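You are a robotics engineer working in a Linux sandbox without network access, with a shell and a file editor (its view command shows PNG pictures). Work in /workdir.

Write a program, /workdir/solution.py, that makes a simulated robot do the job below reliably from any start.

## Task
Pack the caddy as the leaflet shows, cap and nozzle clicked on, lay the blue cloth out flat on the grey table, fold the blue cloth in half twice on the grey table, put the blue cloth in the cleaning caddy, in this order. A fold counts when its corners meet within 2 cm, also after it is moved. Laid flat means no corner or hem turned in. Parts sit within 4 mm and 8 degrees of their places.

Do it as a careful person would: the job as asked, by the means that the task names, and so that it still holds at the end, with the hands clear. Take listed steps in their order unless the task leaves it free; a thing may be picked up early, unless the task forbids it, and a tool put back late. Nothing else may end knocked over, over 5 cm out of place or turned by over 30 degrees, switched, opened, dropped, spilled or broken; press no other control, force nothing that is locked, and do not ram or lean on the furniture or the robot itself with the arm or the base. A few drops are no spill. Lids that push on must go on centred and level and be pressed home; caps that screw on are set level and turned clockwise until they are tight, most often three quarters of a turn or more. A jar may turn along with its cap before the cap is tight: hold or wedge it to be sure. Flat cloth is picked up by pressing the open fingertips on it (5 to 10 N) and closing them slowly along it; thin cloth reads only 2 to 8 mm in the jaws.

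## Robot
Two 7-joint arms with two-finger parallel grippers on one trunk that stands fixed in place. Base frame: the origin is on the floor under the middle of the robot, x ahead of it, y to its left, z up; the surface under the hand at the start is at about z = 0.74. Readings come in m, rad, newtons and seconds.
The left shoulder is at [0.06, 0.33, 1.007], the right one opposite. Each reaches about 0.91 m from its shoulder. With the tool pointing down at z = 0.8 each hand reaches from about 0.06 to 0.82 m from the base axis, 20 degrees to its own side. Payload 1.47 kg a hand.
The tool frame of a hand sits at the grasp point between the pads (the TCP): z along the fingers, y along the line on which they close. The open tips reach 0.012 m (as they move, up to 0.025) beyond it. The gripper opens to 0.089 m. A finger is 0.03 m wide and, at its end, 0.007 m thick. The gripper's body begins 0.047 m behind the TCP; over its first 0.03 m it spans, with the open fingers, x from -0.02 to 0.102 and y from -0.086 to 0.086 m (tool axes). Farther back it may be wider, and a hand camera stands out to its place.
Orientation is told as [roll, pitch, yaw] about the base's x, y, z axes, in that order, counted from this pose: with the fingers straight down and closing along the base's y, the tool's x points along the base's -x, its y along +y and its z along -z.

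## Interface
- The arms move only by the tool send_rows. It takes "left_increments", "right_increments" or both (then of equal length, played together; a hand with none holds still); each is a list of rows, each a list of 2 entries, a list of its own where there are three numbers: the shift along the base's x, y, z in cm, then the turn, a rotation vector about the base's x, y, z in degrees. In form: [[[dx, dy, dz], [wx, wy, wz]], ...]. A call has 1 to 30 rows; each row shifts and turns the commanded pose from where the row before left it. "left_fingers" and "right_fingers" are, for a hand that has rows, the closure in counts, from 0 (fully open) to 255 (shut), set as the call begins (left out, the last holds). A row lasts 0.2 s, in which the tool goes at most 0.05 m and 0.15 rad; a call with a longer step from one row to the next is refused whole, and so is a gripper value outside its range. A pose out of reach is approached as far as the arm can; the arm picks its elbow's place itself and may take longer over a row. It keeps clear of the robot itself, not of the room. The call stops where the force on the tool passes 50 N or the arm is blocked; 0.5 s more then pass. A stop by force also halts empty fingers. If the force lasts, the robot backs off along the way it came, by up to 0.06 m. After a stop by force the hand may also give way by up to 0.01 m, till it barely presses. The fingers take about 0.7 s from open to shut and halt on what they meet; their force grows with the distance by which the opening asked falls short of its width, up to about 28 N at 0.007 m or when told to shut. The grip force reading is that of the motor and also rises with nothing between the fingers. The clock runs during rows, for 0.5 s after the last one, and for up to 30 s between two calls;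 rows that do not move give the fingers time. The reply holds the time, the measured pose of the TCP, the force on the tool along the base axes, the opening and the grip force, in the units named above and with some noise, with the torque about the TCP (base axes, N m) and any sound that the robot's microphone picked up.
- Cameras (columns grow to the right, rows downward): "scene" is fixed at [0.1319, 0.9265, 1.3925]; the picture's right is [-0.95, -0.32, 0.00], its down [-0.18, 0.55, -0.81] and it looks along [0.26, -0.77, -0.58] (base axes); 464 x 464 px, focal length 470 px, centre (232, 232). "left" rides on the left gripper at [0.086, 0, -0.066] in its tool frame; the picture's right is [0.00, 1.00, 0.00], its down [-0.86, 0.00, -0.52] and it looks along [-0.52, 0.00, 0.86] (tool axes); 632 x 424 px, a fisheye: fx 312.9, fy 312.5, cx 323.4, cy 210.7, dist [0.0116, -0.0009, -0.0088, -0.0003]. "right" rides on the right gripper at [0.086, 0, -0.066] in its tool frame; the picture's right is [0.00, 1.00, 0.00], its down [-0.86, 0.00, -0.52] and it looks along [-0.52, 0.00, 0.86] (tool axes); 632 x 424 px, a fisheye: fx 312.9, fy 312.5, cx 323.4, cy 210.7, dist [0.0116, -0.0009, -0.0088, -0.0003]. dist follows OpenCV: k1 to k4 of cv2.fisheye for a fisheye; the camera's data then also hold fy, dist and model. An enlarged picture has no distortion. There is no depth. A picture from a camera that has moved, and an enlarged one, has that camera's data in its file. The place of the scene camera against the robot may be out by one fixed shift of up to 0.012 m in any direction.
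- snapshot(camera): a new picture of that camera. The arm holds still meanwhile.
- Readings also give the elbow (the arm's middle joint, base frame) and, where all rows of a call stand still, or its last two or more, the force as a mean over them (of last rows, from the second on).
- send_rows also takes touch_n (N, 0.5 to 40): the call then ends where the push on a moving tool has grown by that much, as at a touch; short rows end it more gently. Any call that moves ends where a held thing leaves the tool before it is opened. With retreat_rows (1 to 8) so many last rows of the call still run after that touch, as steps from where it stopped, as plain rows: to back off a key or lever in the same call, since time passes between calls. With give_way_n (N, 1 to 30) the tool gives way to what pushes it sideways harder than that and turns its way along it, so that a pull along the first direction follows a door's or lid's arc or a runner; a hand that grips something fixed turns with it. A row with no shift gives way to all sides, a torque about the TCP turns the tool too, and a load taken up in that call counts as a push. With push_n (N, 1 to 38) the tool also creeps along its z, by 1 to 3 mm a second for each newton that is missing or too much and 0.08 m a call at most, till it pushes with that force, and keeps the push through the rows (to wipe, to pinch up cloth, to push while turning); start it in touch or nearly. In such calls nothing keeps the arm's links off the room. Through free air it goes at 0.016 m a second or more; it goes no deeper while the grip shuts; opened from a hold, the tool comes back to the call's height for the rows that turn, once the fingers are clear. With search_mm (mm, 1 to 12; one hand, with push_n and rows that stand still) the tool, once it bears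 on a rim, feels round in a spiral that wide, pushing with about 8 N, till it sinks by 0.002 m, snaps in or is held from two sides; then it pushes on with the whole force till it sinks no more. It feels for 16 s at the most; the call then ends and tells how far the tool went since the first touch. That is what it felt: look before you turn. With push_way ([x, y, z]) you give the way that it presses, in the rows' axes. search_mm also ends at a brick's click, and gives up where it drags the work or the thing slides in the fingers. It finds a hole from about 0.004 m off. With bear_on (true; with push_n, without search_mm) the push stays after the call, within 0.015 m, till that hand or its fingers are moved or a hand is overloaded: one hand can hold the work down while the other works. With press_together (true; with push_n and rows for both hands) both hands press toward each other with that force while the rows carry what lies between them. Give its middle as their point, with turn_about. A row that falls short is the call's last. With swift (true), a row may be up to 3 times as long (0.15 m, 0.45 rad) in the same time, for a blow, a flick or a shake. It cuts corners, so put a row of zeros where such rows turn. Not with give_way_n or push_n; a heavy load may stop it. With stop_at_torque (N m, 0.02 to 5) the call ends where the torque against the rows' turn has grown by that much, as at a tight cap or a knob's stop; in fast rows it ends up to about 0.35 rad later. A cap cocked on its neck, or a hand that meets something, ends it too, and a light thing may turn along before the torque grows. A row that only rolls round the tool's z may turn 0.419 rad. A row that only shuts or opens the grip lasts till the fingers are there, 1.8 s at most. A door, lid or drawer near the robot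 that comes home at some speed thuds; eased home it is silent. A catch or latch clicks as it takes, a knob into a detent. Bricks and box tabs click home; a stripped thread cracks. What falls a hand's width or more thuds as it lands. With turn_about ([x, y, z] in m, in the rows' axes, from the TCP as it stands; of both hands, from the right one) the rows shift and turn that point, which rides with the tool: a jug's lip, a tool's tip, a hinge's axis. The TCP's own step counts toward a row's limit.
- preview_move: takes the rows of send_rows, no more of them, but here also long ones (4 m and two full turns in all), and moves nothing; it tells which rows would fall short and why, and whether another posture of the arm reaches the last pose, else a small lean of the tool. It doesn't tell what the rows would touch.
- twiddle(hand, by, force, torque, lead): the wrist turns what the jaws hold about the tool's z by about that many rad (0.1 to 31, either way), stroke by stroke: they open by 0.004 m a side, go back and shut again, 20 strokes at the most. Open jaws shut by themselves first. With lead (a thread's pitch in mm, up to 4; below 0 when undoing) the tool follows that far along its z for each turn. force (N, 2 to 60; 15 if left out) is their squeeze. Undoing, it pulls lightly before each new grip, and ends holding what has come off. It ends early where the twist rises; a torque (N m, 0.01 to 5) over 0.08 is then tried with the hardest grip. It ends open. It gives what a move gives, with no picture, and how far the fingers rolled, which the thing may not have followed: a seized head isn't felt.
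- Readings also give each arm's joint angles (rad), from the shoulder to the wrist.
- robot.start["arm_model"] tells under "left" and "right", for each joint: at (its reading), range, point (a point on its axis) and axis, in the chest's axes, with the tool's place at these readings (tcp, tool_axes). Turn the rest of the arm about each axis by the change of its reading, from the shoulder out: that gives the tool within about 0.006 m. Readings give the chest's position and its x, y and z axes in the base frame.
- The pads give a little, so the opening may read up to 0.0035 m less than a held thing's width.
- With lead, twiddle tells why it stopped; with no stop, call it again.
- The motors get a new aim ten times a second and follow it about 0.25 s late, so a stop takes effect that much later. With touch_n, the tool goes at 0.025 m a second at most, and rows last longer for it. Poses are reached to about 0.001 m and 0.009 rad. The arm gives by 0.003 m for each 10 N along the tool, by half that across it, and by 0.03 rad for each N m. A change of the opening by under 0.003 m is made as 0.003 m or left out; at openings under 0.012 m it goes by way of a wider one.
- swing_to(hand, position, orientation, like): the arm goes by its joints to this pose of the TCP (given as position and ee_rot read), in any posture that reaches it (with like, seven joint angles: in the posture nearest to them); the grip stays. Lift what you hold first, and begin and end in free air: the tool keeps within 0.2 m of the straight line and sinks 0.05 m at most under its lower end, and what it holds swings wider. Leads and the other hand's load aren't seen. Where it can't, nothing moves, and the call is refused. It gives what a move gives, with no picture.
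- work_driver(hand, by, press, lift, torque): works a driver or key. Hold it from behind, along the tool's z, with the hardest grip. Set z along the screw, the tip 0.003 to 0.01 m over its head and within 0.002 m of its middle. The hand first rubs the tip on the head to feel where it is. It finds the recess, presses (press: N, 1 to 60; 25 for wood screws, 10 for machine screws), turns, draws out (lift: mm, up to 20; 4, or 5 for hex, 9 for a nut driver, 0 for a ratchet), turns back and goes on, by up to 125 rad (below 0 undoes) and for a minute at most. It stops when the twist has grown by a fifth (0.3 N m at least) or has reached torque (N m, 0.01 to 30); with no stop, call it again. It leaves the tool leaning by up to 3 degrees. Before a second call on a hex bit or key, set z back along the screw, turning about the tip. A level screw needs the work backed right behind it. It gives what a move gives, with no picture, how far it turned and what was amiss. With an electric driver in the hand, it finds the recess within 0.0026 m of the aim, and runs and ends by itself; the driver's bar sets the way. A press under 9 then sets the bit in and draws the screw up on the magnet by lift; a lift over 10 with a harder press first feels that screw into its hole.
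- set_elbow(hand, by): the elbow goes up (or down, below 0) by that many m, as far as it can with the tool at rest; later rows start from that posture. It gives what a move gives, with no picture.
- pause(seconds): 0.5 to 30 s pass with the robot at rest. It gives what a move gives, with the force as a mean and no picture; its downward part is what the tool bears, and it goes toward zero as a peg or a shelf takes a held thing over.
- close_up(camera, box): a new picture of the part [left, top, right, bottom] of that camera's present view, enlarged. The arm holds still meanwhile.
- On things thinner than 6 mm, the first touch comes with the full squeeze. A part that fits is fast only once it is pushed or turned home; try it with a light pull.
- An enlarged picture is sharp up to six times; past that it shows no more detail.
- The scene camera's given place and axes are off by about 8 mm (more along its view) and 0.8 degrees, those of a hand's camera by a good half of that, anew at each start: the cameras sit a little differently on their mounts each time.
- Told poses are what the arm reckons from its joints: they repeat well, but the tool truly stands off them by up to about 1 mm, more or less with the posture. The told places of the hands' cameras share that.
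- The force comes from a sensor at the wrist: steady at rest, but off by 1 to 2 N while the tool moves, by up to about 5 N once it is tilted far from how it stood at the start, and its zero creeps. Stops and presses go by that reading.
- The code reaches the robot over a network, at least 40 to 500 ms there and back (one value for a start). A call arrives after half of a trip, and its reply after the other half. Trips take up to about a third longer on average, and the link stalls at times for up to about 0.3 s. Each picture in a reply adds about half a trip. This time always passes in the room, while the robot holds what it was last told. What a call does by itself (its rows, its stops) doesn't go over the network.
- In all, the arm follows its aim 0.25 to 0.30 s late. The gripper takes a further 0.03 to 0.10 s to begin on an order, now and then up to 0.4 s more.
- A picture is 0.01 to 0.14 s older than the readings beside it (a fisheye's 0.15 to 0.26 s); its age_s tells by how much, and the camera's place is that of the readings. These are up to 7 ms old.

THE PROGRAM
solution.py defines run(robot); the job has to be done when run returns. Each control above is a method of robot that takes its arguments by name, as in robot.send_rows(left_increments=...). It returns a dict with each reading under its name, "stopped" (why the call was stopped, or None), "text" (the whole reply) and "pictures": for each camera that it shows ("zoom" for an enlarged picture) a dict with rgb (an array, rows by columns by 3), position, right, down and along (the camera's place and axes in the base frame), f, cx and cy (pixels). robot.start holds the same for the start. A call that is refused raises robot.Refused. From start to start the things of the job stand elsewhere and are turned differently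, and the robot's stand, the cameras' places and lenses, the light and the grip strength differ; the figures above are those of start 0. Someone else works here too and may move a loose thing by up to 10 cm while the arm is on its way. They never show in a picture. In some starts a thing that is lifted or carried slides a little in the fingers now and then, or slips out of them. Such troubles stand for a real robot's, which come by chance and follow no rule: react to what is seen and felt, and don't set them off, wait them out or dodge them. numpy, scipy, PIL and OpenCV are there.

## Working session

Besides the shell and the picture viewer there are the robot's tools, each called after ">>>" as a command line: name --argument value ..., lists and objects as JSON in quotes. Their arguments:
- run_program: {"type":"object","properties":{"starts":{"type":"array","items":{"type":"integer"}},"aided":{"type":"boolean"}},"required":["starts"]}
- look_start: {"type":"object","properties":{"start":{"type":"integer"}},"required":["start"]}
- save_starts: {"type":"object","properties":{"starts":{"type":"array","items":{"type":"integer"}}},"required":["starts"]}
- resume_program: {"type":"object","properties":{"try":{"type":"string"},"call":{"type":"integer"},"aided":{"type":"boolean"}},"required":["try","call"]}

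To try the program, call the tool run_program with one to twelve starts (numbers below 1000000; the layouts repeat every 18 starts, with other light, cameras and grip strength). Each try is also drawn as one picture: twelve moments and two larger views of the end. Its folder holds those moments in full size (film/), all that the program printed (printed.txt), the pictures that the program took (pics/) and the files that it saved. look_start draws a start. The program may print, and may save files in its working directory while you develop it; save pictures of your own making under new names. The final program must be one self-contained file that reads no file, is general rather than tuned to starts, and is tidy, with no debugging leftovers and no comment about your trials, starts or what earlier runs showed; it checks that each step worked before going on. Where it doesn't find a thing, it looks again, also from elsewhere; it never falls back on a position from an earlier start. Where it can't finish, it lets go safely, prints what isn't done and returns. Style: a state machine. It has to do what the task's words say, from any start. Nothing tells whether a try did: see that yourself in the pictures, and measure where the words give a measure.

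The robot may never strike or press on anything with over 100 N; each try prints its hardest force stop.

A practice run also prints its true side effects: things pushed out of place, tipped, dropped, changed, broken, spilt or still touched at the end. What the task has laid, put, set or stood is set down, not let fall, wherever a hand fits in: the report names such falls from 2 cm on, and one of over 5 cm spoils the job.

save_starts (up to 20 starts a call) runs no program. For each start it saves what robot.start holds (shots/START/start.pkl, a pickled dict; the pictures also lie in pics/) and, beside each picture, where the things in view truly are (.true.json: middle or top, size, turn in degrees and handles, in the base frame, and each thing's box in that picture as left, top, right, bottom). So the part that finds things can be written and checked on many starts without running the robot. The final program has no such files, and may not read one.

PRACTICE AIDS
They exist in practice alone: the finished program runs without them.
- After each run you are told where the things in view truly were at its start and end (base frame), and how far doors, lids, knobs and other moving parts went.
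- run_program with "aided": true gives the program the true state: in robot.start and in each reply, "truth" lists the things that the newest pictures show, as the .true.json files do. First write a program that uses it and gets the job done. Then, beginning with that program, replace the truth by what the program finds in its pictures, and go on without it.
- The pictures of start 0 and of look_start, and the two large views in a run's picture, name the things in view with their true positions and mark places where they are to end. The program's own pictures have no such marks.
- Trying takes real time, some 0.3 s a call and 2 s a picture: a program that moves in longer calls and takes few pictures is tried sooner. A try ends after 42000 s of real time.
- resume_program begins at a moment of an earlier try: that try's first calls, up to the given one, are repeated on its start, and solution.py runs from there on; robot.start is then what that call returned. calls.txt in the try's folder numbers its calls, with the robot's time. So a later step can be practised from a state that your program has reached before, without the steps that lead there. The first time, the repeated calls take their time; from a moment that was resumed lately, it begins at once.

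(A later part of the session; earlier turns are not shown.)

```bash
cd /workdir; sed -n 1,175p src/g_pack.py
```

```text
# ---------------------------------------------------------------- moving about

class GiveUp(Exception):
    """The job can't be finished; the message says why."""


def overhead(x, y, z=1.16, lean=31):
    """The pose that has the hand's camera over that point; at the usual lean it looks straight down."""
    R = tool_axes(0.0, np.radians(lean))
    return np.array([x, y, z]) - R @ [0.086, 0, -0.066], R


def is_low(R):
    """Whether a hand turned like that sees what is before it at a grazing angle."""
    return R[2, 2] > -0.62 or R[2, 0] < -0.3


PARKED = {hand: (np.array([0.25, 0.64 * side, 1.02]), tool_axes(0.6 * side)) for hand, side in SIDE.items()}
LOOKOUTS = [(0.42, 0.33), (0.58, 0.2), (0.34, 0.0), (0.42, -0.4), (0.58, -0.15), (0.34, 0.47), (0.52, 0.5), (0.5, -0.58)]


class Worker:
    """What every stage of the job needs: safe travel, looking round, and a count of attempts."""

    def __init__(self, robot):
        self.body = Body(robot)
        self.cameras = Cameras(self.body)
        self.room = Room([arm.shoulder for arm in self.body.arms.values()])
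        self.attempts = Counter()

    def attempt(self, what, limit):
        self.attempts[what] += 1
        if self.attempts[what] > limit:
            raise GiveUp(f"could not {what}")
        return self.attempts[what]

    def route(self, hand, p, R, obstacles, load=None, headroom=0.02):
        """Poses from here to there, raised wherever the hand or its load would pass too close over something."""
        way = [self.body.pose(hand)] + self.body.way_round(hand, p, R, 12)
        places, turns = (np.array(column) for column in zip(*way))
        points = np.concatenate(hand_shape(0.03, max(self.body.gap(hand), 0.03) if load is not None else FULL_GAP))
        points = points if load is None else np.r_[points, load]
        lifts = np.maximum(headroom - obstacles.clearance(places, turns, points, 0.02), 0)
        lifts = np.max([np.roll(np.pad(lifts, 1), by) for by in (-1, 0, 1)], axis=0)[1:-1]
        return list(zip(places + lifts[:, None] * UP, turns)) + [(p, R)]

    def change_posture(self, hand, p, R):
        """Lifts the hand well clear and swings the arm into its usual posture on the way to a pose."""
        def aloft(p, R):
            places = np.linspace(at_height(p, 1.02), [0.42, 0.25 * SIDE[hand], 1.02], 6)
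            arm = self.body.arms[hand]
            return places[np.minimum(arm.slack(arm.postures(places, np.array([R] * 6))), 0.25).argmax()], R

        here, turned = self.body.pose(hand)
        if here[2] < 1.0:
            self.body.follow(self.body.through({hand: [(at_height(here, max(here[2], 0.93)), None), aloft(here, turned)]}))
        self.body.swing(hand, *aloft(p, R))

    def path_to(self, hand, p, R, obstacles, load):
        path = self.body.rows_along(hand, self.route(hand, p, R, obstacles, load)) + [(p, R)] * 2
        if self.body.keeps_posture(hand, path):
            return path
        self.change_posture(hand, p, R)
        return self.body.rows_along(hand, self.route(hand, p, R, obstacles, load)) + [(p, R)] * 2

    def travel(self, goals, load=None, but=(), gaps=None):
        """Takes hands to poses clear of everything known, and tells whether they got there."""
        goals = {hand: goal for hand, goal in goals.items() if not self.body.is_at(hand, *goal)}
        if goals:
            obstacles = Obstacles(self.room.heights(but))
            paths = {hand: self.path_to(hand, *goal, obstacles, load) for hand, goal in goals.items()}
            if self.body.follow(paths, gaps)["stopped"]:
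                return False
        for hand, goal in goals.items():
            if not self.body.is_at(hand, *goal, 0.005) and self.body.is_at(hand, *goal, 0.03):
                self.body.move(hand, *goal)
        return all(self.body.is_at(hand, *goal, 0.005) for hand, goal in goals.items())

    def park(self, hand):
        if not self.body.is_at(hand, *PARKED[hand], 0.03):
            self.travel({hand: PARKED[hand]}, gaps={hand: FULL_GAP})

    def look_down_on(self, x, y):
        hand = "left" if y >= 0 else "right"
        if SIDE[hand] * self.body.at(other(hand))[1] > -0.3 or abs(y) < 0.1:
            self.park(other(hand))
        self.travel({hand: overhead(x, y)}, gaps={hand: FULL_GAP})
        return self.cameras.look(hand)

    def see_slab(self, slab, view):
        """Finds the caddy or the board anew in a wide view; what is packed in the caddy moves with it."""
        rough = spot_slab(slab, view, self.room)
        laid = fit_slab(rough, view, self.room.hides(view))
        if rough.score > 0.45 and laid.score > 0.55:
            self.room.lay(laid)
        return rough.score > 0.45 and laid.score > 0.55

    def see_parts(self, view):
        """Notes where the loose parts are, and gives all their sightings."""
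        found = [matches[0] for matches in sightings(set(PARTS) - self.room.packed, view, self.room)]
        for placed in sorted(found, key=lambda placed: merit(placed) - self.room.doubt(placed)):
            if merit(placed) - self.room.doubt(placed) > 0.3:
                self.room.parts[placed.part] = placed
        return found


# ---------------------------------------------------------------- packing the caddy

class Packer(Worker):
    """The states that take the five parts to their places, in the leaflet's order."""

    def __init__(self, robot):
        super().__init__(robot)
        self.part = self.trip = self.held = None
        self.failed, self.false_leads, self.clicked = [], [], False

    def look_round(self):
        """Learns how the cameras sit and finds the caddy, the board, the parts and the cloth."""
        self.travel({hand: overhead(0.57, 0.22 * side) for hand, side in SIDE.items()}, gaps=dict.fromkeys(HANDS, FULL_GAP))
        far = {hand: self.cameras.calibrate(hand)[0] for hand in HANDS}
        self.travel({"left": overhead(*LOOKOUTS[0]), "right": overhead(*LOOKOUTS[3])})
        near = {hand: self.cameras.look(hand) for hand in HANDS}
        for slab, hand in ((CADDY, "right"), (BOARD, "left")):
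            any(self.see_slab(slab, view) for view in (near[hand], far[hand], far[other(hand)]))
        for view in (*near.values(), *far.values()):
            self.room.see_cloth(view)
        self.see_parts(far["left"])
        self.see_parts(near["left"])
        return self.next_part if CADDY in self.room.slabs else self.find_caddy

    def find_caddy(self):
        x, y = LOOKOUTS[(2 + self.attempt("find the caddy", 6)) % len(LOOKOUTS)]
        return self.next_part if self.see_slab(CADDY, self.look_down_on(x, y)) else self.find_caddy

    def next_part(self):
        part = next((part for part in PARTS if part not in self.room.packed), None)
        if part is not self.part:
            self.part, self.failed, self.false_leads = part, [], []
        if part is None:
            return self.after_packing
        return self.reach_for_part if part is SPRAY and part in self.room.parts else self.find_part

    def find_part(self):
        """Looks from above, first near where the part was last seen and then from elsewhere."""
        last = self.room.parts.get(self.part)
        near = np.array(LOOKOUTS[0]) if last is None else last.centre[:2]
        self.attempt(f"find the {self.part.name}", 8)

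        def promise(placed):
            return merit(placed) - 0.2 * sum(np.linalg.norm((placed.centre - lead)[:2]) < 0.02 for lead in self.false_leads)

        for x, y in sorted(LOOKOUTS, key=lambda lookout: np.linalg.norm(lookout - near)):
            view = self.look_down_on(x, y)
            self.see_slab(BOARD if y > 0 else CADDY, view)
            self.room.see_cloth(view)
            leads = [placed for placed in self.see_parts(view) if placed.part is self.part and promise(placed) > 0.33]
            if leads:
                self.room.parts[self.part] = max(
                    leads, key=lambda placed: promise(placed) - min(np.linalg.norm(placed.centre[:2] - near), 0.3))
                return self.reach_for_part
        self.false_leads = []
        return self.find_part

    def see_seated(self, view):
        """The part at its place in the caddy, if that is what the picture shows."""
        seat = seat_of(self.part, self.room)
        laid = fit_slab(self.room.slabs[CADDY], view, self.room.hides(view) | seat.cover(view))
        if laid.score > 0.55:
            self.room.lay(laid)
        seen = fit_outline(seat_of(self.part, self.room), view, np.eye(3) / 0.003, np.eye(3)[:2] / 0.02,
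                           floor=CADDY_TOP + 0.003)
        return seen if seen.score > 0.4 and self.is_seated(seen) else None
```

```bash
cd /workdir; cat exp/r7.py exp/rs.py exp/c1.py src/dev.py src/dev2.py; cat mkp.sh lc.sh lg.sh
```

```text
def slide(j,q,over):
    h='left'; fwd=q.normal(-heading(0)); c0=q.centre; z=TABLE+tip_length(FULL_GAP)+.0015; R=tool_axes(0)
    far=[q.corner(heading(a)).point for a in(.8,-.8)]; near=[q.corner(-heading(a)).point for a in(.8,-.8)]
    depth=((far[0]+far[1]-near[0]-near[1])/2)@-fwd; mid=(far[0]+far[1])/2; R0=tool_axes(azimuth_of(-fwd))
    p=at_height(mid-.027*fwd,z); j.hover({h:(p,R0)}); j.go({h:[(p+.02*UP,R0),(p,R0),(p,R0)]},.02)
    end=np.array([NEAR_EDGE-over+depth+.015,mid[1]+.5*fwd[1]*(mid[0]-.36),z]); touch=at_height(mid-.015*fwd,z)
    j.go({h:[(touch,R0),(touch+.6*(end-touch),R),(end,R)]},.012); say('depth',depth); rep(j,'pushed')
    j.shift([h],[.012*heading(0),.012*heading(0)+.12*UP])
def edge_grip(j,corner,lean=38,gap=.06,inside=.011,pics=True):
    b=j.body; h='right'; f=heading(0); R=turn(np.radians(lean)*np.cross(f,UP))@tool_axes(-np.pi/2); y=corner[1]+inside; xc=corner[0]
    def pose(x,z,g=gap): return by_tip(np.array([x,y,z]),R,g,-f),R
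    t=np.tan(np.radians(lean)); x1=xc-.003; zlow=.726
    j.travel({h:pose(x1-.03,.82)},gaps={h:gap})
    j.go({h:[pose(x1-.012,.76),pose(x1-.002,.746)]},.02)
    j.go({h:[pose(x1,.7415),pose(min(x1+(.7415-zlow)*t+.002,.196),zlow),pose(.197,zlow+.002)]},.005,touch_n=4); say('tip',mm(b.at(h)-pose(.197,zlow+.002)[0])); rep(j,'under')
    if pics: j.cameras.look(h,corner,.05)
    j.go({h:[pose(.1975,.742),pose(.203,.744)]},.006); rep(j,'raised')
    if pics: j.cameras.look(h,corner,.05)
    for g in(.04,.02,0): j.go({h:[pose(.203,.744,max(g,.006))]},gap=g)
    rep(j,'shut')
    if pics: j.cameras.look(h,corner,.05)
    return R
def stow(j,R,tilt=40,back=25,pics=True):
    b=j.body; h='right'; f=heading(0); p=b.at(h); V=tool_axes(-np.pi/2,np.radians(tilt)); d=unit([1,1,0])
    j.go({h:[(p+.03*UP+.005*f,R),(p+.15*UP+.08*d,V),(p+.28*UP+.15*d,V)]},.03); rep(j,'up')
    if pics: zoom(b,'scene',b.at(h)-.1*UP,70)
    caddy=j.room.slabs[CADDY]; tray=caddy.place([0,-.045,0]); L=.225; opts=[]
    for x,flip in product((1,-1),repeat=2):
        way=unit(caddy.place([x,-1,0])-caddy.centre); R1=tool_axes(azimuth_of(way)+flip*np.pi/2,np.radians(tilt)); end=tray+(.124-.03)*way; z=.765+L; aside=.02*unit(tray-caddy.centre)
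        R2=turn(np.radians(back)*np.cross(UP,way))@R1; R2=R2 if R2[:,2]@way<0 else turn(-np.radians(back)*np.cross(UP,way))@R1
        opts.append(([(at_height(end+t*way+a*aside,zz),r) for t,zz,a,r in[(-L-.01,z+.05,1,R1),(-L-.01,z,1,R1),(-L+.02,z-.025,1,R1),(-L+.07,z-.06,.8,R1),(-.03,.815,0,R2),(.005,.785,0,R2)]],way,(x,flip)))
    eases=j.planner().ease([{h:o[0]} for o in opts],.04); route,way,y=opts[int(np.argmax(eases))]; say('eases',eases,[o[2] for o in opts])
    b.follow({h:b.rows_along(h,b.way_round(h,*route[0]),.035)}); b.still([h],2); rep(j,'over')
    j.go({h:route},.025); rep(j,'in')
    if pics: j.cameras.look(h)
    j.shift([h],[.012*way+.004*UP,.03*way+.03*UP,.03*way+.08*UP],.015,.035); rep(j,'released')
    j.travel({h:overhead(*tray[:2],1.08,20)},gaps={h:FULL_GAP}); j.outline(h,tray,.17); rep(j,'end')
def experiment(robot):
    j=restore(robot,'025_start%d'%START,Folder); b=j.body; pack_virtual(j); rep(j,'start')
    slide(j,j.look_at_folded(.15),.017); j.cloth_centre=at_height(truth('blue cloth')['centre'],TABLE)
    corner=j.look_at_folded(.15).corner(unit([-1,-1,0])).point; say('corner',corner); j.travel({'left':overhead(.42,.36)})
    stow(j,edge_grip(j,corner)); pickle.dump(_VIEWS,open('views.pkl','wb'))
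def restore(robot,run,cls):
    d='/workdir/runs/%s/'%run; V=pickle.load(open(d+'views.pkl','rb')); calls=pickle.load(open(d+'calls.pkl','rb'))
    if 'arm_model' not in robot.start: robot.start['arm_model']=pickle.load(open('/workdir/shots/0/start.pkl','rb'))['arm_model']
    robot.start.setdefault('pictures',{})['scene']=robot.snapshot(camera='scene')['pictures']['scene']
    j=cls(robot); _LAST[0]=robot.start
    for n,h,tool,gap,m,g,T in V: j.cameras.mounts[h],j.cameras.greys[h]=m,g
    for h in HANDS: j.cameras.lenses[h]=View(j.cameras.picture(h),j.body.pose(h),j.cameras.mounts[h],j.cameras.greys[h])
    for c in calls:
        for slab,name in((CADDY,'cleaning caddy'),(BOARD,'parts board')):
            t=truth(name,c[3]) if c[3].get('truth') else None
            if t and slab not in j.room.slabs: j.room.lay(Laid(slab,at_height(t['centre'],slab.top),np.radians(t['yaw'])))
    j.cloth_centre=at_height(truth('blue cloth')['centre'],TABLE); j.room.cloth_top=TABLE+.03; j.t0=j.body.reading['time_s']
    return j
def pack_virtual(j):
    for q in PARTS: j.room.parts[q]=seat_of(q,j.room); j.room.packed.add(q)
def ti(v): return np.round(1000*np.asarray(v)).astype(int)
def CT():
    t=truth('blue cloth'); return (np.array(t['own_corners']),t) if t else (None,None)
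def cloth_line():
    C,t=CT()
    if C is None: return ''
    d=lambda i,j:np.linalg.norm(C[i]-C[j]); sp=max(d(i,j) for i in range(4) for j in range(4))
    s='open %.2f top %d '%(t['lies_open'],1000*(t['top_z']-.74))
    if sp<.1: m=at_height(C.mean(0),C[:,2].min()); return s+'SPREAD xy %d 3d %d %s at %s'%(1000*max(np.linalg.norm((p-q)[:2]) for p in C for q in C),1000*sp,ti(C-m).tolist(),ti(m))
    for a,b,c,e in((0,3,1,2),(0,1,3,2)):
        if d(a,b)+d(c,e)<.15: return s+'MISS %d %d %s %s'%(1000*d(a,b),1000*d(c,e),ti(C[b]-C[a]),ti(C[e]-C[c]))
    return s+'C %s'%ti(C-[0,0,.74]).tolist()
def cerr(c):
    C,t=CT()
    if c is None: return 'None'
    if C is None: return '?'
    e=np.linalg.norm((C-c.point)[:,:2],axis=1); return ('C%d%s'%(e.argmin(),ti(c.point-C[e.argmin()])[:2]) if e.min()<.025 else '--')+' s%.2f'%c.score
wrap(Folder,'see_corner',lambda s,r,h,*a:say('      corner',h,cerr(r),'#%d'%_N[0]))
def _quad(s,q,*a): say('      quad',None if q is None else 'len %s dents %s tips %s %s'%(ti(q.lengths),ti(q.dents),ti(np.linalg.norm(q.tips-q.points,axis=1)),[cerr(Corner(p,0,0,0))[:-6] for p in q.points]),'#%d'%_N[0])
wrap(Folder,'look_at_folded',_quad)
def _pm(s,r,o,l,rr,way):
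    if r>-1: say('      pair %.2f way %d'%(r,way),cerr(l),'/',cerr(rr),'hem %d'%(way*(o['left'].index_of(l.point)-o['left'].index_of(rr.point))%len(o['left'].points)))
wrap(Folder,'pair_merit',_pm)
wrap(Folder,'holds_cloth',lambda s,r,hs:say('      holds',[(h[0],round(1000*s.body.gap(h),1),round(float(s.body.at(h)[2]),4)) for h in hs]))
wrap(ClothPlanner,'strip_place',lambda s,r,*a:say('      strip',r.middle-.087*r.out,'turn %d'%np.degrees(azimuth_of(-r.out))))
wrap(Folder,'stowing',lambda s,r,*a:say('      stow way %d own %s cam %d'%(np.degrees(azimuth_of(r[1])),np.sign(s.room.slabs[CADDY].own(s.room.slabs[CADDY].centre+r[1]))[:2],np.degrees(azimuth_of(r[0][-1][1][:,0])))))
CLOTHLIM=[4,260]
def drive2(job,state,stop=None):
    try:
        while state and state.__name__!=stop:
            b=job.body; n=state.__name__
            if n=='after_packing': job.t0=b.reading['time_s']
            if hasattr(job,'t0'):
                say('#%d t=%.0f real=%.0f %s'%(_N[0],b.reading['time_s'],time.time()-_T0,n.upper()),'gaps %.1f %.1f apart %d'%(1000*b.gap('left'),1000*b.gap('right'),1000*np.linalg.norm(b.at('left')-b.at('right'))),cloth_line())
                if b.reading['time_s']-job.t0>CLOTHLIM[1] or job.attempts['find two corners of the cloth']>CLOTHLIM[0]: raise GiveUp('dev limit')
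            else:
                h=job.trip.hand if job.trip else 'left'
                say('#%d t=%.1f real=%.0f %s %s | %s %s gap %.1f'%(_N[0],b.reading['time_s'],time.time()-_T0,n.upper(),getattr(job.part,'name',''),h[0],b.at(h),1000*b.gap(h)))
                if b.reading['time_s']>LIMIT[0] or sum(job.attempts.values())>LIMIT[1] or any(v>LIMIT[2] for k,v in job.attempts.items() if k.startswith('find')): raise GiveUp('dev limit %s'%dict(job.attempts))
            state=state()
    except GiveUp as e: say('GIVEUP',e); print('GIVEUP',e)
    finally: pickle.dump(_VIEWS,open('views.pkl','wb'))
    print(len(job.room.packed),'packed',len(job.done),'done t=%.0f'%job.body.reading['time_s'],cloth_line()[:60])
class ClothOnly(Folder):
    def next_part(self): return self.after_packing
wrap(Outline,'square_corner',lambda s,r,*a:say('      square',cerr(r),'#%d'%_N[0]))
def rep(j,tag): say('      REP',tag,'gap %.1f z %.3f'%(1000*j.body.gap('right'),j.body.at('right')[2]),cloth_line())

# ---- dev helpers
import time, pickle, traceback
np.set_printoptions(precision=4,suppress=True,linewidth=220)
_LOG=open('log.txt','w'); _T0=time.time(); _N=[0]; _CALLS=[]; _LAST=[None]
def say(*a):
    print(*a,file=_LOG); _LOG.flush()
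_call=Body.call
def _logged(self,name,**k):
    r=_call(self,name,**k); _N[0]+=1; _LAST[0]=r
    _CALLS.append((_N[0],name,k,{a:b for a,b in r.items() if a not in('pictures',)},None))
    if r.get('stopped'): say('   #%d %s STOP %s'%(_N[0],name,r['stopped'][:110]))
    extra=[l for l in r['text'].split('\n') if not l.startswith(('left_','right_','chest','time_s','left joints','right joints','taken')) and 'of its own' not in l and 'stops so far' not in l and l[:40]!=(r.get('stopped') or '')[:40] and l.strip()]
    if extra: say('   #%d %s TEXT %s'%(_N[0],name,' | '.join(extra)[:300]))
    return r
Body.call=_logged
def show(b,tag,hands=HANDS):
    r=b.reading
    say('#%d t=%.1f real=%.0f %s'%(_N[0],r['time_s'],time.time()-_T0,tag),*['| %s %s F%s gap %.4f gf %.0f'%(h[0],r[h+'_position'],r[h+'_force'],r[h+'_finger_gap'],r[h+'_grip_force']) for h in hands])
def truth(name,r=None):
    for t in (r or _LAST[0]).get('truth',[]):
        if t['name']==name and 'centre' in t: return t
def zoom(b,cam,point,half):
    v=View(b.robot.start['pictures'][cam]); u=v.pixels(point)
    if cam!='scene':
        p0,R0=np.array(b.robot.start[cam+'_position']),Rotation.from_euler('xyz',b.robot.start[cam+'_ee_rot']).as_matrix()@TOOL_DOWN
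        p,R=b.pose(cam); u=v.pixels(p0+R0@R.T@(np.asarray(point)-p))
    H,W=v.rgb.shape[:2]; u=np.clip(u,half,[W-half,H-half])
    return b.call('close_up',camera=cam,box=[int(u[0]-half),int(u[1]-half),int(u[0]+half),int(u[1]+half)])
def dump(): pickle.dump(_CALLS,open('calls.pkl','wb'))
import os
START=int(os.getcwd().split('start')[-1].split('_')[0])
def layout(robot):
    c=truth('blue cloth',robot.start)['centre']
    C=[[0.446,-0.007],[0.441,0.025],[0.444,-0.023],[0.359,-0.024],[0.41,0.029],[0.45,0.09],[0.413,-0.066],[0.484,-0.026],[0.444,-0.012],[0.418,0.067],[0.441,0.042],[0.369,-0.01],[0.493,-0.031],[0.392,-0.056],[0.391,0.142],[0.462,0.008],[0.454,-0.088],[0.444,-0.077]]
    return int(np.argmin(np.linalg.norm(np.array(C)-c[:2],axis=1)))
def run(robot):
    try: experiment(robot)
    except Exception: say(traceback.format_exc()); print(traceback.format_exc()[-300:])
    dump()

# ---- dev wrappers
TN={SPRAY:'screen spray',BLOWER:'air blower',CAP:'spray cap',NOZZLE:'blower nozzle',BRUSH:'keyboard brush'}
def mm(v): return np.round(1000*np.asarray(v),1)
def err(p):
    t=truth(TN[p.part]) if p is not None else None
    if p is None: return 'None'
    return '%s s%.2f %s t%.1f'%(p.part.name,p.score,p.centre,np.degrees(p.tilt))+(' ERR%s T%d'%(mm(p.centre-t['centre']),t['tilt']) if t else '')
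_VIEWS=[]
def wrap(cls,name,after):
    f=getattr(cls,name)
    def g(self,*a,**k):
        r=f(self,*a,**k); after(self,r,*a,**k); return r
    g.__name__=name; setattr(cls,name,g)
def hold(h): return 'az%d ln%d c%.2f o%d'%(np.degrees(azimuth_of(np.cross(UP,h.R[:,1])))%360,np.degrees(np.arctan2(h.R[2,0],-h.R[2,2])),h.cost,1000*h.opening)
def trip(t): return 'NO PLAN' if t is None else '%s g%d/%d %.2f: %s > %s'%(t.hand,np.degrees(t.grip.slant),1000*t.grip.height,t.cost,hold(t.pick),hold(t.place))+(' FINAL' if t.final else ' @%.2f,%.2f'%tuple(t.target.centre[:2]))
wrap(Packer,'plan',lambda s,r:say('      plan',trip(r)))
wrap(Packer,'see_part',lambda s,r,*a:say('      see',err(r)))
_sh=Packer.see_held
def _see_held(s,v):
    n=s.in_hand(); r=_sh(s,v); say('      held nominal',err(n),'| fit',err(r),'d_tool',mm((r.centre-n.centre)@v.tool[1]),'dang %.1f'%np.degrees(angle(r.axis,n.axis))); return r
Packer.see_held=_see_held
wrap(Packer,'press',lambda s,r,h,f,*a,**k:say('      press',f,k,'z %.4f'%s.body.at(h)[2],'F',s.body.force(h),'gap %.1f'%(1000*s.body.gap(h)),s.clicked,(truth(TN[s.part]) or {}).get('centre')))
wrap(Worker,'change_posture',lambda s,r,h,*a:say('      change_posture',h,s.body.at(h),s.body.joints(h)))
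def _seat(s,r,v):
    t=truth('cleaning caddy'); l=s.room.slabs[CADDY]; line='      seat %s caddy s%.2f'%(r,l.score)
    if t and s.part in HOLES: line+=' hole ERR%s'%mm(l.place([*HOLES[s.part][:2],0])-Laid(CADDY,at_height(t['centre'],.769),np.radians(t['yaw'])).place([*HOLES[s.part][:2],0]))
    if s.part in BASES: line+=' base '+err(s.room.parts[BASES[s.part][0]])
    say(line)
wrap(Packer,'see_seat',_seat)
wrap(Packer,'feel_down',lambda s,r,h,*a:say('      down %.1f'%(1000*r),'F',s.body.force(h)))
wrap(Packer,'is_seated',lambda s,r,p:say('      seated',r,err(p),'off',mm(p.centre-seat_of(p.part,s.room).centre)) if np.linalg.norm(p.centre-seat_of(p.part,s.room).centre)<.05 else None)
wrap(Worker,'see_slab',lambda s,r,slab,v:say('      slab',slab.colour,r,*([s.room.slabs[slab].centre,round(np.degrees(s.room.slabs[slab].yaw)),'%.2f'%s.room.slabs[slab].score] if r else [])))
wrap(Worker,'see_parts',lambda s,r,v:say('      parts',' | '.join(err(p) for k,p in s.room.parts.items() if k not in s.room.packed)))
wrap(Cameras,'calibrate',lambda s,r,h:say('      calib',h,mm(s.mounts[h][:3]),np.degrees(s.mounts[h][3:]).round(2),'met %.2f'%r[1],s.greys[h]))
def _travel(s,r,goals,*a,**k):
    for h,(p,R) in goals.items():
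        if not r: say('      NOT ARRIVED',h,mm(s.body.at(h)-p),'q',s.body.joints(h),'want',s.body.arms[h].posture(p,R))
wrap(Worker,'travel',_travel)
def _look(s,v,h,*a,**k): _VIEWS.append((_N[0],h,v.tool,v.gap,s.mounts[h],s.greys[h],_LAST[0].get('truth')))
wrap(Cameras,'look',_look)
LIMIT=[480,70,4]
def drive(job,state):
    try:
        while state:
            h=job.trip.hand if getattr(job,'trip',None) else 'left'; b=job.body
            say('#%d t=%.1f real=%.0f %s %s | %s %s gap %.1f'%(_N[0],b.reading['time_s'],time.time()-_T0,state.__name__.upper(),getattr(job.part,'name',''),h[0],b.at(h),1000*b.gap(h)))
            if b.reading['time_s']>LIMIT[0] or sum(job.attempts.values())>LIMIT[1] or any(v>LIMIT[2] for k,v in job.attempts.items() if k.startswith('find')): raise GiveUp('dev limit %s'%dict(job.attempts))
            state=state()
    except GiveUp as e: say('GIVEUP',e); print('GIVEUP',e)
    finally: pickle.dump(_VIEWS,open('views.pkl','wb'))
#!/bin/bash
cd /workdir; cat src/a_base.py src/b_*.py src/c_parts.py src/d_room.py src/e_*.py src/f_*.py src/g_*.py src/h_*.py src/dev.py src/dev2.py "$@" 2>/dev/null > solution.py; python3 -m py_compile solution.py
#!/bin/bash
# lc.sh run [from] [lines] [cols]
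sed -n "/${2:-AFTER_PACKING}/,\$p" runs/$1/log.txt | grep -v "slab\|calib\|the force on the tool changed" | head -${3:-70} | sed -E 's/ real=[0-9]+//; s/, /,/g; s/ +/ /g; s/(0\.[0-9]{3})[0-9]/\1/g' | cut -c1-${4:-170}
#!/bin/bash
# lg.sh run from_regex [count]
grep -v "parts \|slab\|calib\|the force on the tool changed" runs/$1/log.txt | sed -n "/$2/,\$p" | head -${3:-40} | sed -E 's/ real=[0-9]+//; s/ +/ /g; s/(0\.[0-9]{3})[0-9]/\1/g' | cut -c1-${4:-190}
```

```bash
cd /workdir; sed -n 175,485p src/g_pack.py; cat t/ed.py; cat exp/p1.py
```

```text
    def see_part(self, hand, expected):
        """The exact place of the part, looked for where it should be and then in the whole view."""
        for points in (expected.rings(), None):
            view = self.cameras.look(hand, points, 0.025)
            if np.linalg.norm(expected.centre - seat_of(self.part, self.room).centre) < 0.045:
                seen = self.see_seated(view)
                if seen is not None:
                    return seen
            rivals = {self.part, CAP} if self.part is SPRAY else {self.part}
            leads = [m for m in sightings(rivals, view, self.room, expected.centre) if m[0].part is self.part]
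            leads = leads[:3] + [by_edges(expected, view)] * (points is not None)
            places = [(pin_down(matches, view, self.room), matches[0].score) for matches in leads if matches]
            best, _ = max(places, key=lambda pair: pair[0].score + 1.5 * pair[1], default=(None, 0))
            if best is not None and best.score > self.part.fair_fit:
                self.see_surroundings(view, best)
                return best if points is not None else replace(best, score=0.0)
        return None

    def see_surroundings(self, view, seen):
        """Sets right what a close view of a part shows of the board and of the other loose parts."""
        if BOARD in self.room.slabs:
            laid = fit_slab(self.room.slabs[BOARD], view, seen.cover(view))
            if laid.score > 0.5:
                self.room.lay(laid)
        for part in set(self.room.parts) - self.room.packed - {seen.part}:
            if ruled_out(self.room.parts[part], view, seen):
                del self.room.parts[part]

    def plan(self):
        patience = 1 - min(self.attempts[f"move the {self.part.name} on"], 3) / 3
        return Planner(self.body, self.room, self.part, self.failed).plan(self.room.parts[self.part], patience)

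    def reach_for_part(self):
        """Brings a hand before the part and has a close look; goes on when the plan still holds after it."""
        self.attempt(f"reach the {self.part.name}", 16)
        expected, trip = self.room.parts[self.part], self.plan()
        if trip is None:
            hand = "left" if expected.centre[1] > 0 else "right"
            goal = self.viewpoint(hand, expected.centre)
        else:
            hand, goal = trip.hand, (stand_off(trip.pick.p, trip.pick.R), trip.pick.R)
        self.park(other(hand))
        if not self.travel({hand: goal}, gaps={hand: FULL_GAP}) and trip is not None:
            self.failed.append((hand, trip.pick.p, trip.pick.R))
            return self.reach_for_part
        seen = self.see_part(hand, expected)
        if seen is None:
            self.false_leads.append(expected.centre)
            self.failed += [(hand, trip.pick.p, trip.pick.R)] if trip else []
            return self.find_part
        self.room.parts[self.part] = seen
        if self.is_seated(seen):
            return self.note_packed
        self.trip = self.plan()
        if self.trip is None:
            return self.make_room if seen.score else self.reach_for_part
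        pick = self.trip.pick
        ready = seen.score and self.trip.hand == hand and self.body.is_at(hand, stand_off(pick.p, pick.R), pick.R, 0.035)
        return self.grasp_part if ready else self.reach_for_part

    def viewpoint(self, hand, point):
        """An easy pose from which the hand's camera has that point near the middle of its picture."""
        arm = self.body.arms[hand]
        R = np.array([tool_axes(azimuth, lean) for azimuth in np.arange(12) * np.pi / 6 for lean in (0.15, 0.5)])
        p = at_height(point, max(point[2], TABLE + 0.03)) - 0.12 * R[..., 2]
        q = arm.postures(p, R)
        effort = np.nan_to_num(np.abs(q - self.body.joints(hand)).sum(1))
        best = np.argmax(np.minimum(arm.slack(q), 0.4) - 0.02 * effort)
        return p[best], R[best]

    def make_room(self):
        """Pushes the board a little away from a part that lies too close to it for a finger."""
        placed, board = self.room.parts[self.part], self.room.slabs.get(BOARD)
        self.attempt(f"get at the {self.part.name}", 3)
        beside = board is not None and (np.abs(board.own(placed.centre)[:2]) < BOARD.outline[2, :2] + 0.05).all()
        if not beside or placed.centre[2] - placed.part.rise(placed.axis) > TABLE + 0.006:
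            return self.find_part
        x, y, _ = board.own(placed.centre)
        obstacles, arm = Obstacles(self.room.heights()), self.body.arms["left"]
        ways = list(product((-1, 1), (0.025, 0.05), (0, np.pi)))
        along = np.array([y + way * (placed.part.length / 2 + apart) for way, apart, _ in ways])
        p = np.array([at_height(board.place([np.sign(x) * 0.056, own, 0]), TABLE + 0.032) for own in along])
        R = np.array([tool_axes(board.yaw + np.pi / 2 + flip) for _, _, flip in ways])
        clear = obstacles.clearance(p, R, np.concatenate(hand_shape(0, 0)), 0.0025) > 0
        merit = np.minimum(arm.slack(arm.postures(p, R)), 0.3) - np.abs(along - y) + clear - 5 * np.abs(along) ** 2
        p, R, push = p[merit.argmax()], R[merit.argmax()], -np.sign(x) * heading(board.yaw)
        self.park("right")
        self.travel({"left": (p + 0.035 * UP, R)}, gaps={"left": 0})
        if not self.body.move("left", p, R, step=0.005, touch_n=4)["stopped"]:
            self.body.move("left", p + 0.026 * push, R, step=0.005, touch_n=15)
        self.body.follow(self.body.through({"left": [(p, R), (p + 0.06 * UP, R)]}))
        return self.find_part

    def is_seated(self, placed):
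        seat = seat_of(placed.part, self.room)
        return np.linalg.norm(placed.centre - seat.centre) < 0.005 and angle(placed.axis, seat.axis) < 0.12

    def holds_part(self):
        width = self.trip.grip.width(self.part)
        return 0.7 * width < self.body.gap(self.trip.hand) < width + 0.003

    def grasp_part(self):
        hand, pick, placed = self.trip.hand, self.trip.pick, self.room.parts[self.part]
        self.attempt(f"pick up the {self.part.name}", 9)
        before = pick.p - 0.03 * pick.R[:, 2]
        self.body.follow(self.body.through({hand: [(stand_off(pick.p, pick.R), pick.R), (before, None)]}, 0.015),
                         {hand: pick.opening})
        self.body.move(hand, pick.p, pick.R, step=0.005, touch_n=4)
        if self.body.is_at(hand, pick.p, pick.R, 0.0025):
            self.body.still([hand], 1, {hand: 0})
            if self.holds_part():
                p, R = self.body.pose(hand)
                self.held = Placed(self.part, (placed.centre - p) @ R * [1, 0, 1], unit(placed.axis @ R * [1, 0, 1]))
                return self.carry_part
        self.failed.append((hand, pick.p, pick.R))
        self.let_go(hand, pick.opening)
        return self.reach_for_part

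    def let_go(self, hand, opening):
        p, R = self.body.pose(hand)
        self.body.still([hand], 1, {hand: opening})
        self.body.follow(self.body.through({hand: [(p - 0.03 * R[:, 2], R), (stand_off(p, R, 0.01), R)]}, 0.015))

    def in_hand(self):
        p, R = self.body.pose(self.trip.hand)
        return Placed(self.part, p + R @ self.held.centre, R @ self.held.axis)

    def pose_for(self, target, R):
        """The tool pose, turned as little as may be from R, that has the held part at the target."""
        axis = R @ self.held.axis
        R = turn(unit(np.cross(axis, target.axis)) * angle(axis, target.axis)) @ R
        return target.centre - R @ self.held.centre, R

    def carry_to(self, p, R):
        return self.travel({self.trip.hand: (p, R)}, self.held.rings(8).reshape(-1, 3), but=(self.part,))

    def carry_part(self):
        """Takes the part before its seat or over its stopover; a low hand first has a look at the seat from above."""
        trip, hand = self.trip, self.trip.hand
        self.attempt(f"carry the {self.part.name}", 14)
        if trip.final and is_low(trip.place.R):
            R = tool_axes(azimuth_of(np.cross(UP, trip.place.R[:, 1])), 0.35)
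            mouth = trip.target.at(ENTRY[self.part])
            arrived = self.carry_to(mouth - R @ [0.05, 0, 0.12], R)
            if arrived and self.holds_part() and not self.see_seat(self.cameras.look(hand, mouth, 0.075)):
                return self.find_seat
        target = seat_of(self.part, self.room) if trip.final else trip.target
        p, R = self.pose_for(target, trip.place.R)
        goal = stand_off(p, R, ENTRY[self.part] + 0.02) if trip.final else p + 0.03 * UP
        arrived = self.holds_part() and self.carry_to(goal, R)
        if not self.holds_part():
            return self.part_dropped
        if not arrived:
            self.failed.append((hand, trip.place.p, trip.place.R))
            return self.replan_carry
        return self.aim_part if trip.final else self.set_part_down

    def replan_carry(self):
        """Finds another end for the trip; a part that won't go in is put down, to be taken afresh."""
        to_seat = self.attempts[f"seat the {self.part.name}"] % 3 != 2 and self.base_is_packed()
        trip = Planner(self.body, self.room, self.part, self.failed).onward(self.trip, to_seat)
        if trip is None:
            raise GiveUp(f"found nowhere to put the {self.part.name}")
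        self.trip = trip
        return self.carry_part

    def base_is_packed(self):
        return self.part not in BASES or BASES[self.part][0] in self.room.packed

    def part_dropped(self):
        self.room.parts[self.part] = Placed(self.part, at_height(self.in_hand().centre, TABLE + self.part.radius), heading(0))
        self.false_leads, self.held = [], None
        return self.find_part

    def feel_down(self, hand, p, R):
        """Lowers the hand towards a pose till it meets something, and tells how far above the pose that was."""
        self.body.move(hand, p - 0.002 * UP, R, step=0.003, touch_n=3)
        return self.body.at(hand)[2] - p[2]

    def press(self, hand, force, rows, **options):
        """Bears down with that force, and notes the click of a part that goes home."""
        reply = self.body.still([hand], rows, push_n=force, push_way=[0, 0, -1], **options)
        self.clicked |= any(sound in reply["text"] for sound in ("snap", "click"))

    def set_part_down(self):
        hand, target = self.trip.hand, self.trip.target
        self.attempts[f"move the {self.part.name} on"] += 1
        p, R = self.pose_for(target, self.trip.place.R)
        self.body.move(hand, p + 0.012 * UP, R, step=0.01)
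        if self.feel_down(hand, p, R) < -0.0015:
            self.press(hand, 2, 2)
        self.release()
        return self.reach_for_part if self.base_is_packed() else self.next_part

    def release(self):
        self.room.parts[self.part], self.held = self.in_hand(), None
        self.let_go(self.trip.hand, self.trip.place.opening)

    def see_held(self, view):
        """Finds how the part sits in the fingers by now: it can only have slid and turned along the pads."""
        (p, R), expected = view.tool, self.in_hand()
        turns = np.array([R[:, 1] / 0.002, np.cross(expected.axis, R[:, 1]) / 0.015])
        seen = fit_outline(expected, view, R.T / [[0.0015], [0.0002], [0.0015]], turns)
        if seen.score > 0.45:
            self.held = Placed(self.part, (seen.centre - p) @ R, seen.axis @ R)
        return seen

    def see_seat(self, view):
        """Finds the caddy, or the bottle that takes the part, where it was expected."""
        hidden = self.room.hides(view) | self.in_hand().cover(view)
        laid = fit_slab(self.room.slabs[CADDY], view, hidden)
        if laid.score > 0.55:
            self.room.lay(laid)
        if self.part not in BASES:
            return laid.score > 0.55
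        base = fit_outline(self.room.parts[BASES[self.part][0]], view, UP[None] / 0.0005, np.eye(3)[:2] / 0.01,
                           floor=CADDY_TOP + 0.003, hidden=self.in_hand().cover(view))
        if base.score > 0.5:
            self.room.parts[base.part] = base
        return base.score > 0.5 or laid.score > 0.55 and shows_shoulder(base, view)

    def aim_part(self):
        """Looks at the part in the hand and at its seat, which may have been moved meanwhile."""
        hand, seat = self.trip.hand, seat_of(self.part, self.room)
        view = self.cameras.look(hand, np.concatenate([seat.rings(), self.in_hand().rings()]), 0.035)
        self.see_held(view)
        return self.seat_part if is_low(view.tool[1]) or self.see_seat(view) else self.find_seat

    def find_seat(self):
        """Looks for the caddy from high up; a bottle that has left it is no longer counted as packed."""
        hand = self.trip.hand
        self.attempt(f"see where the {self.part.name} goes", 6)
        self.carry_to(*overhead(*self.room.slabs[CADDY].centre[:2], 1.2))
        view = self.cameras.look(hand)
        if self.see_slab(CADDY, view) and self.part in BASES and not shows_shoulder(self.room.parts[BASES[self.part][0]], view):
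            self.room.packed.discard(BASES[self.part][0])
        return self.replan_carry if self.holds_part() else self.part_dropped

    def seat_part(self):
        """Feels the part into its place, searching round where it lands on the rim, and presses a push fit home."""
        hand, seat, entry = self.trip.hand, seat_of(self.part, self.room), ENTRY[self.part]
        tries, pushed_on = self.attempt(f"seat the {self.part.name}", 7), self.part in BASES
        p, R = self.pose_for(seat, self.trip.place.R)
        above = p + (entry + 0.004) * UP
        self.body.follow(self.body.through({hand: [(above + 0.008 * UP, R), (above, None), (above, None)]}, 0.02))
        if not self.holds_part():
            return self.part_dropped

        def on_rim():
            return not self.clicked and self.body.at(hand)[2] - p[2] > 0.7 * entry

        self.clicked = False
        met = self.feel_down(hand, p, R) > -0.0012 or not pushed_on
        if met and self.part is NOZZLE:
            self.push_home(hand)
        if met and on_rim():
            self.press(hand, 36 if pushed_on else 8, 3, search_mm=5)
        if met and pushed_on:
            self.push_home(hand)
        elif met and self.body.at(hand)[2] - p[2] > 0.0015:
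            self.press(hand, 5, 2)
        if not met or on_rim():
            self.body.move(hand, above + 0.015 * UP, R, step=0.01)
            self.failed += [(hand, self.trip.place.p, self.trip.place.R)] * (tries > 1)
            return self.find_seat
        self.release()
        return self.check_seat

    def push_home(self, hand):
        """Pushes hard unless the part has clicked already, and takes the load off again."""
        if not self.clicked:
            self.press(hand, 37, 6)
        if self.body.force(hand)[2] > 5:
            self.press(hand, 2, 2)

    def check_seat(self):
        hand, seat = self.trip.hand, seat_of(self.part, self.room)
        self.body.still([hand], 1, {hand: FULL_GAP})
        seen = self.see_seated(self.cameras.look(hand, seat.rings(), 0.04))
        if seen is None:
            return self.reach_for_part
        self.room.parts[self.part] = seen
        return self.note_packed

    def note_packed(self):
        if self.part in BASES and not self.clicked:
            return self.press_home
        self.room.packed.add(self.part)
        self.clicked = False
        return self.next_part

    def press_home(self):
        """Presses on the top of a part that hasn't clicked yet with one of the shut fingers."""
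        hand, placed, arm = "right", self.room.parts[self.part], self.body.arms["right"]
        self.attempt(f"click the {self.part.name} on", 3)
        R = np.array([tool_axes(azimuth) for azimuth in np.arange(12) * np.pi / 6])
        p = placed.at(self.part.length) + tip_length(0) * UP + 0.0035 * R[..., 1] * (self.part is NOZZLE)
        q = arm.postures(p, R)
        best = np.argmax(np.minimum(arm.slack(q), 0.4) - 0.03 * np.nan_to_num(np.abs(q - self.body.joints(hand)).sum(1)))
        p, R = p[best], R[best]
        self.park("left")
        self.body.move(hand, self.body.at(hand) + 0.02 * UP)
        if self.travel({hand: (p + 0.03 * UP, R)}, gaps={hand: 0}):
            self.body.move(hand, p + 0.008 * UP, R, step=0.01)
            if self.feel_down(hand, p - 0.003 * UP, R) > 0:
                self.press(hand, 38, 5)
                self.clicked = True
        self.body.move(hand, p + 0.04 * UP, R, step=0.02)
        self.trip = replace(self.trip, hand=hand)
        return self.check_seat
def sub(f,a,b,n=1):
    s=open(f).read(); assert s.count(a)>=1,(f,a); open(f,'w').write(s.replace(a,b) if n==0 else s.replace(a,b,n))
def func(f,name,new):
    """replace a def (method or function) by new text"""
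    import re
    s=open(f).read(); m=re.search(r'^( *)def %s\('%name,s,re.M); assert m,(f,name); ind=len(m.group(1)); lines=s[m.start():].split('\n'); k=1
    while k<len(lines) and (not lines[k].strip() or len(lines[k])-len(lines[k].lstrip())>ind): k+=1
    while not lines[k-1].strip(): k-=1
    open(f,'w').write(s[:m.start()]+new.strip('\n')+'\n'+'\n'.join(lines[k:]))
A,B,C,D,E,F,G,H=['/workdir/src/'+n+'.py' for n in('a_base','b_sight','c_parts','d_room','e_plan','f_cloth','g_pack','h_fold')]
def experiment(robot):
    class J(Packer):
        def after_packing(self):
            for h in HANDS: self.park(h)
    j=J(robot); drive(j,j.look_round); print('packed',[p.name for p in PARTS if p in j.room.packed],'t=%.0f'%j.body.reading['time_s'])
```

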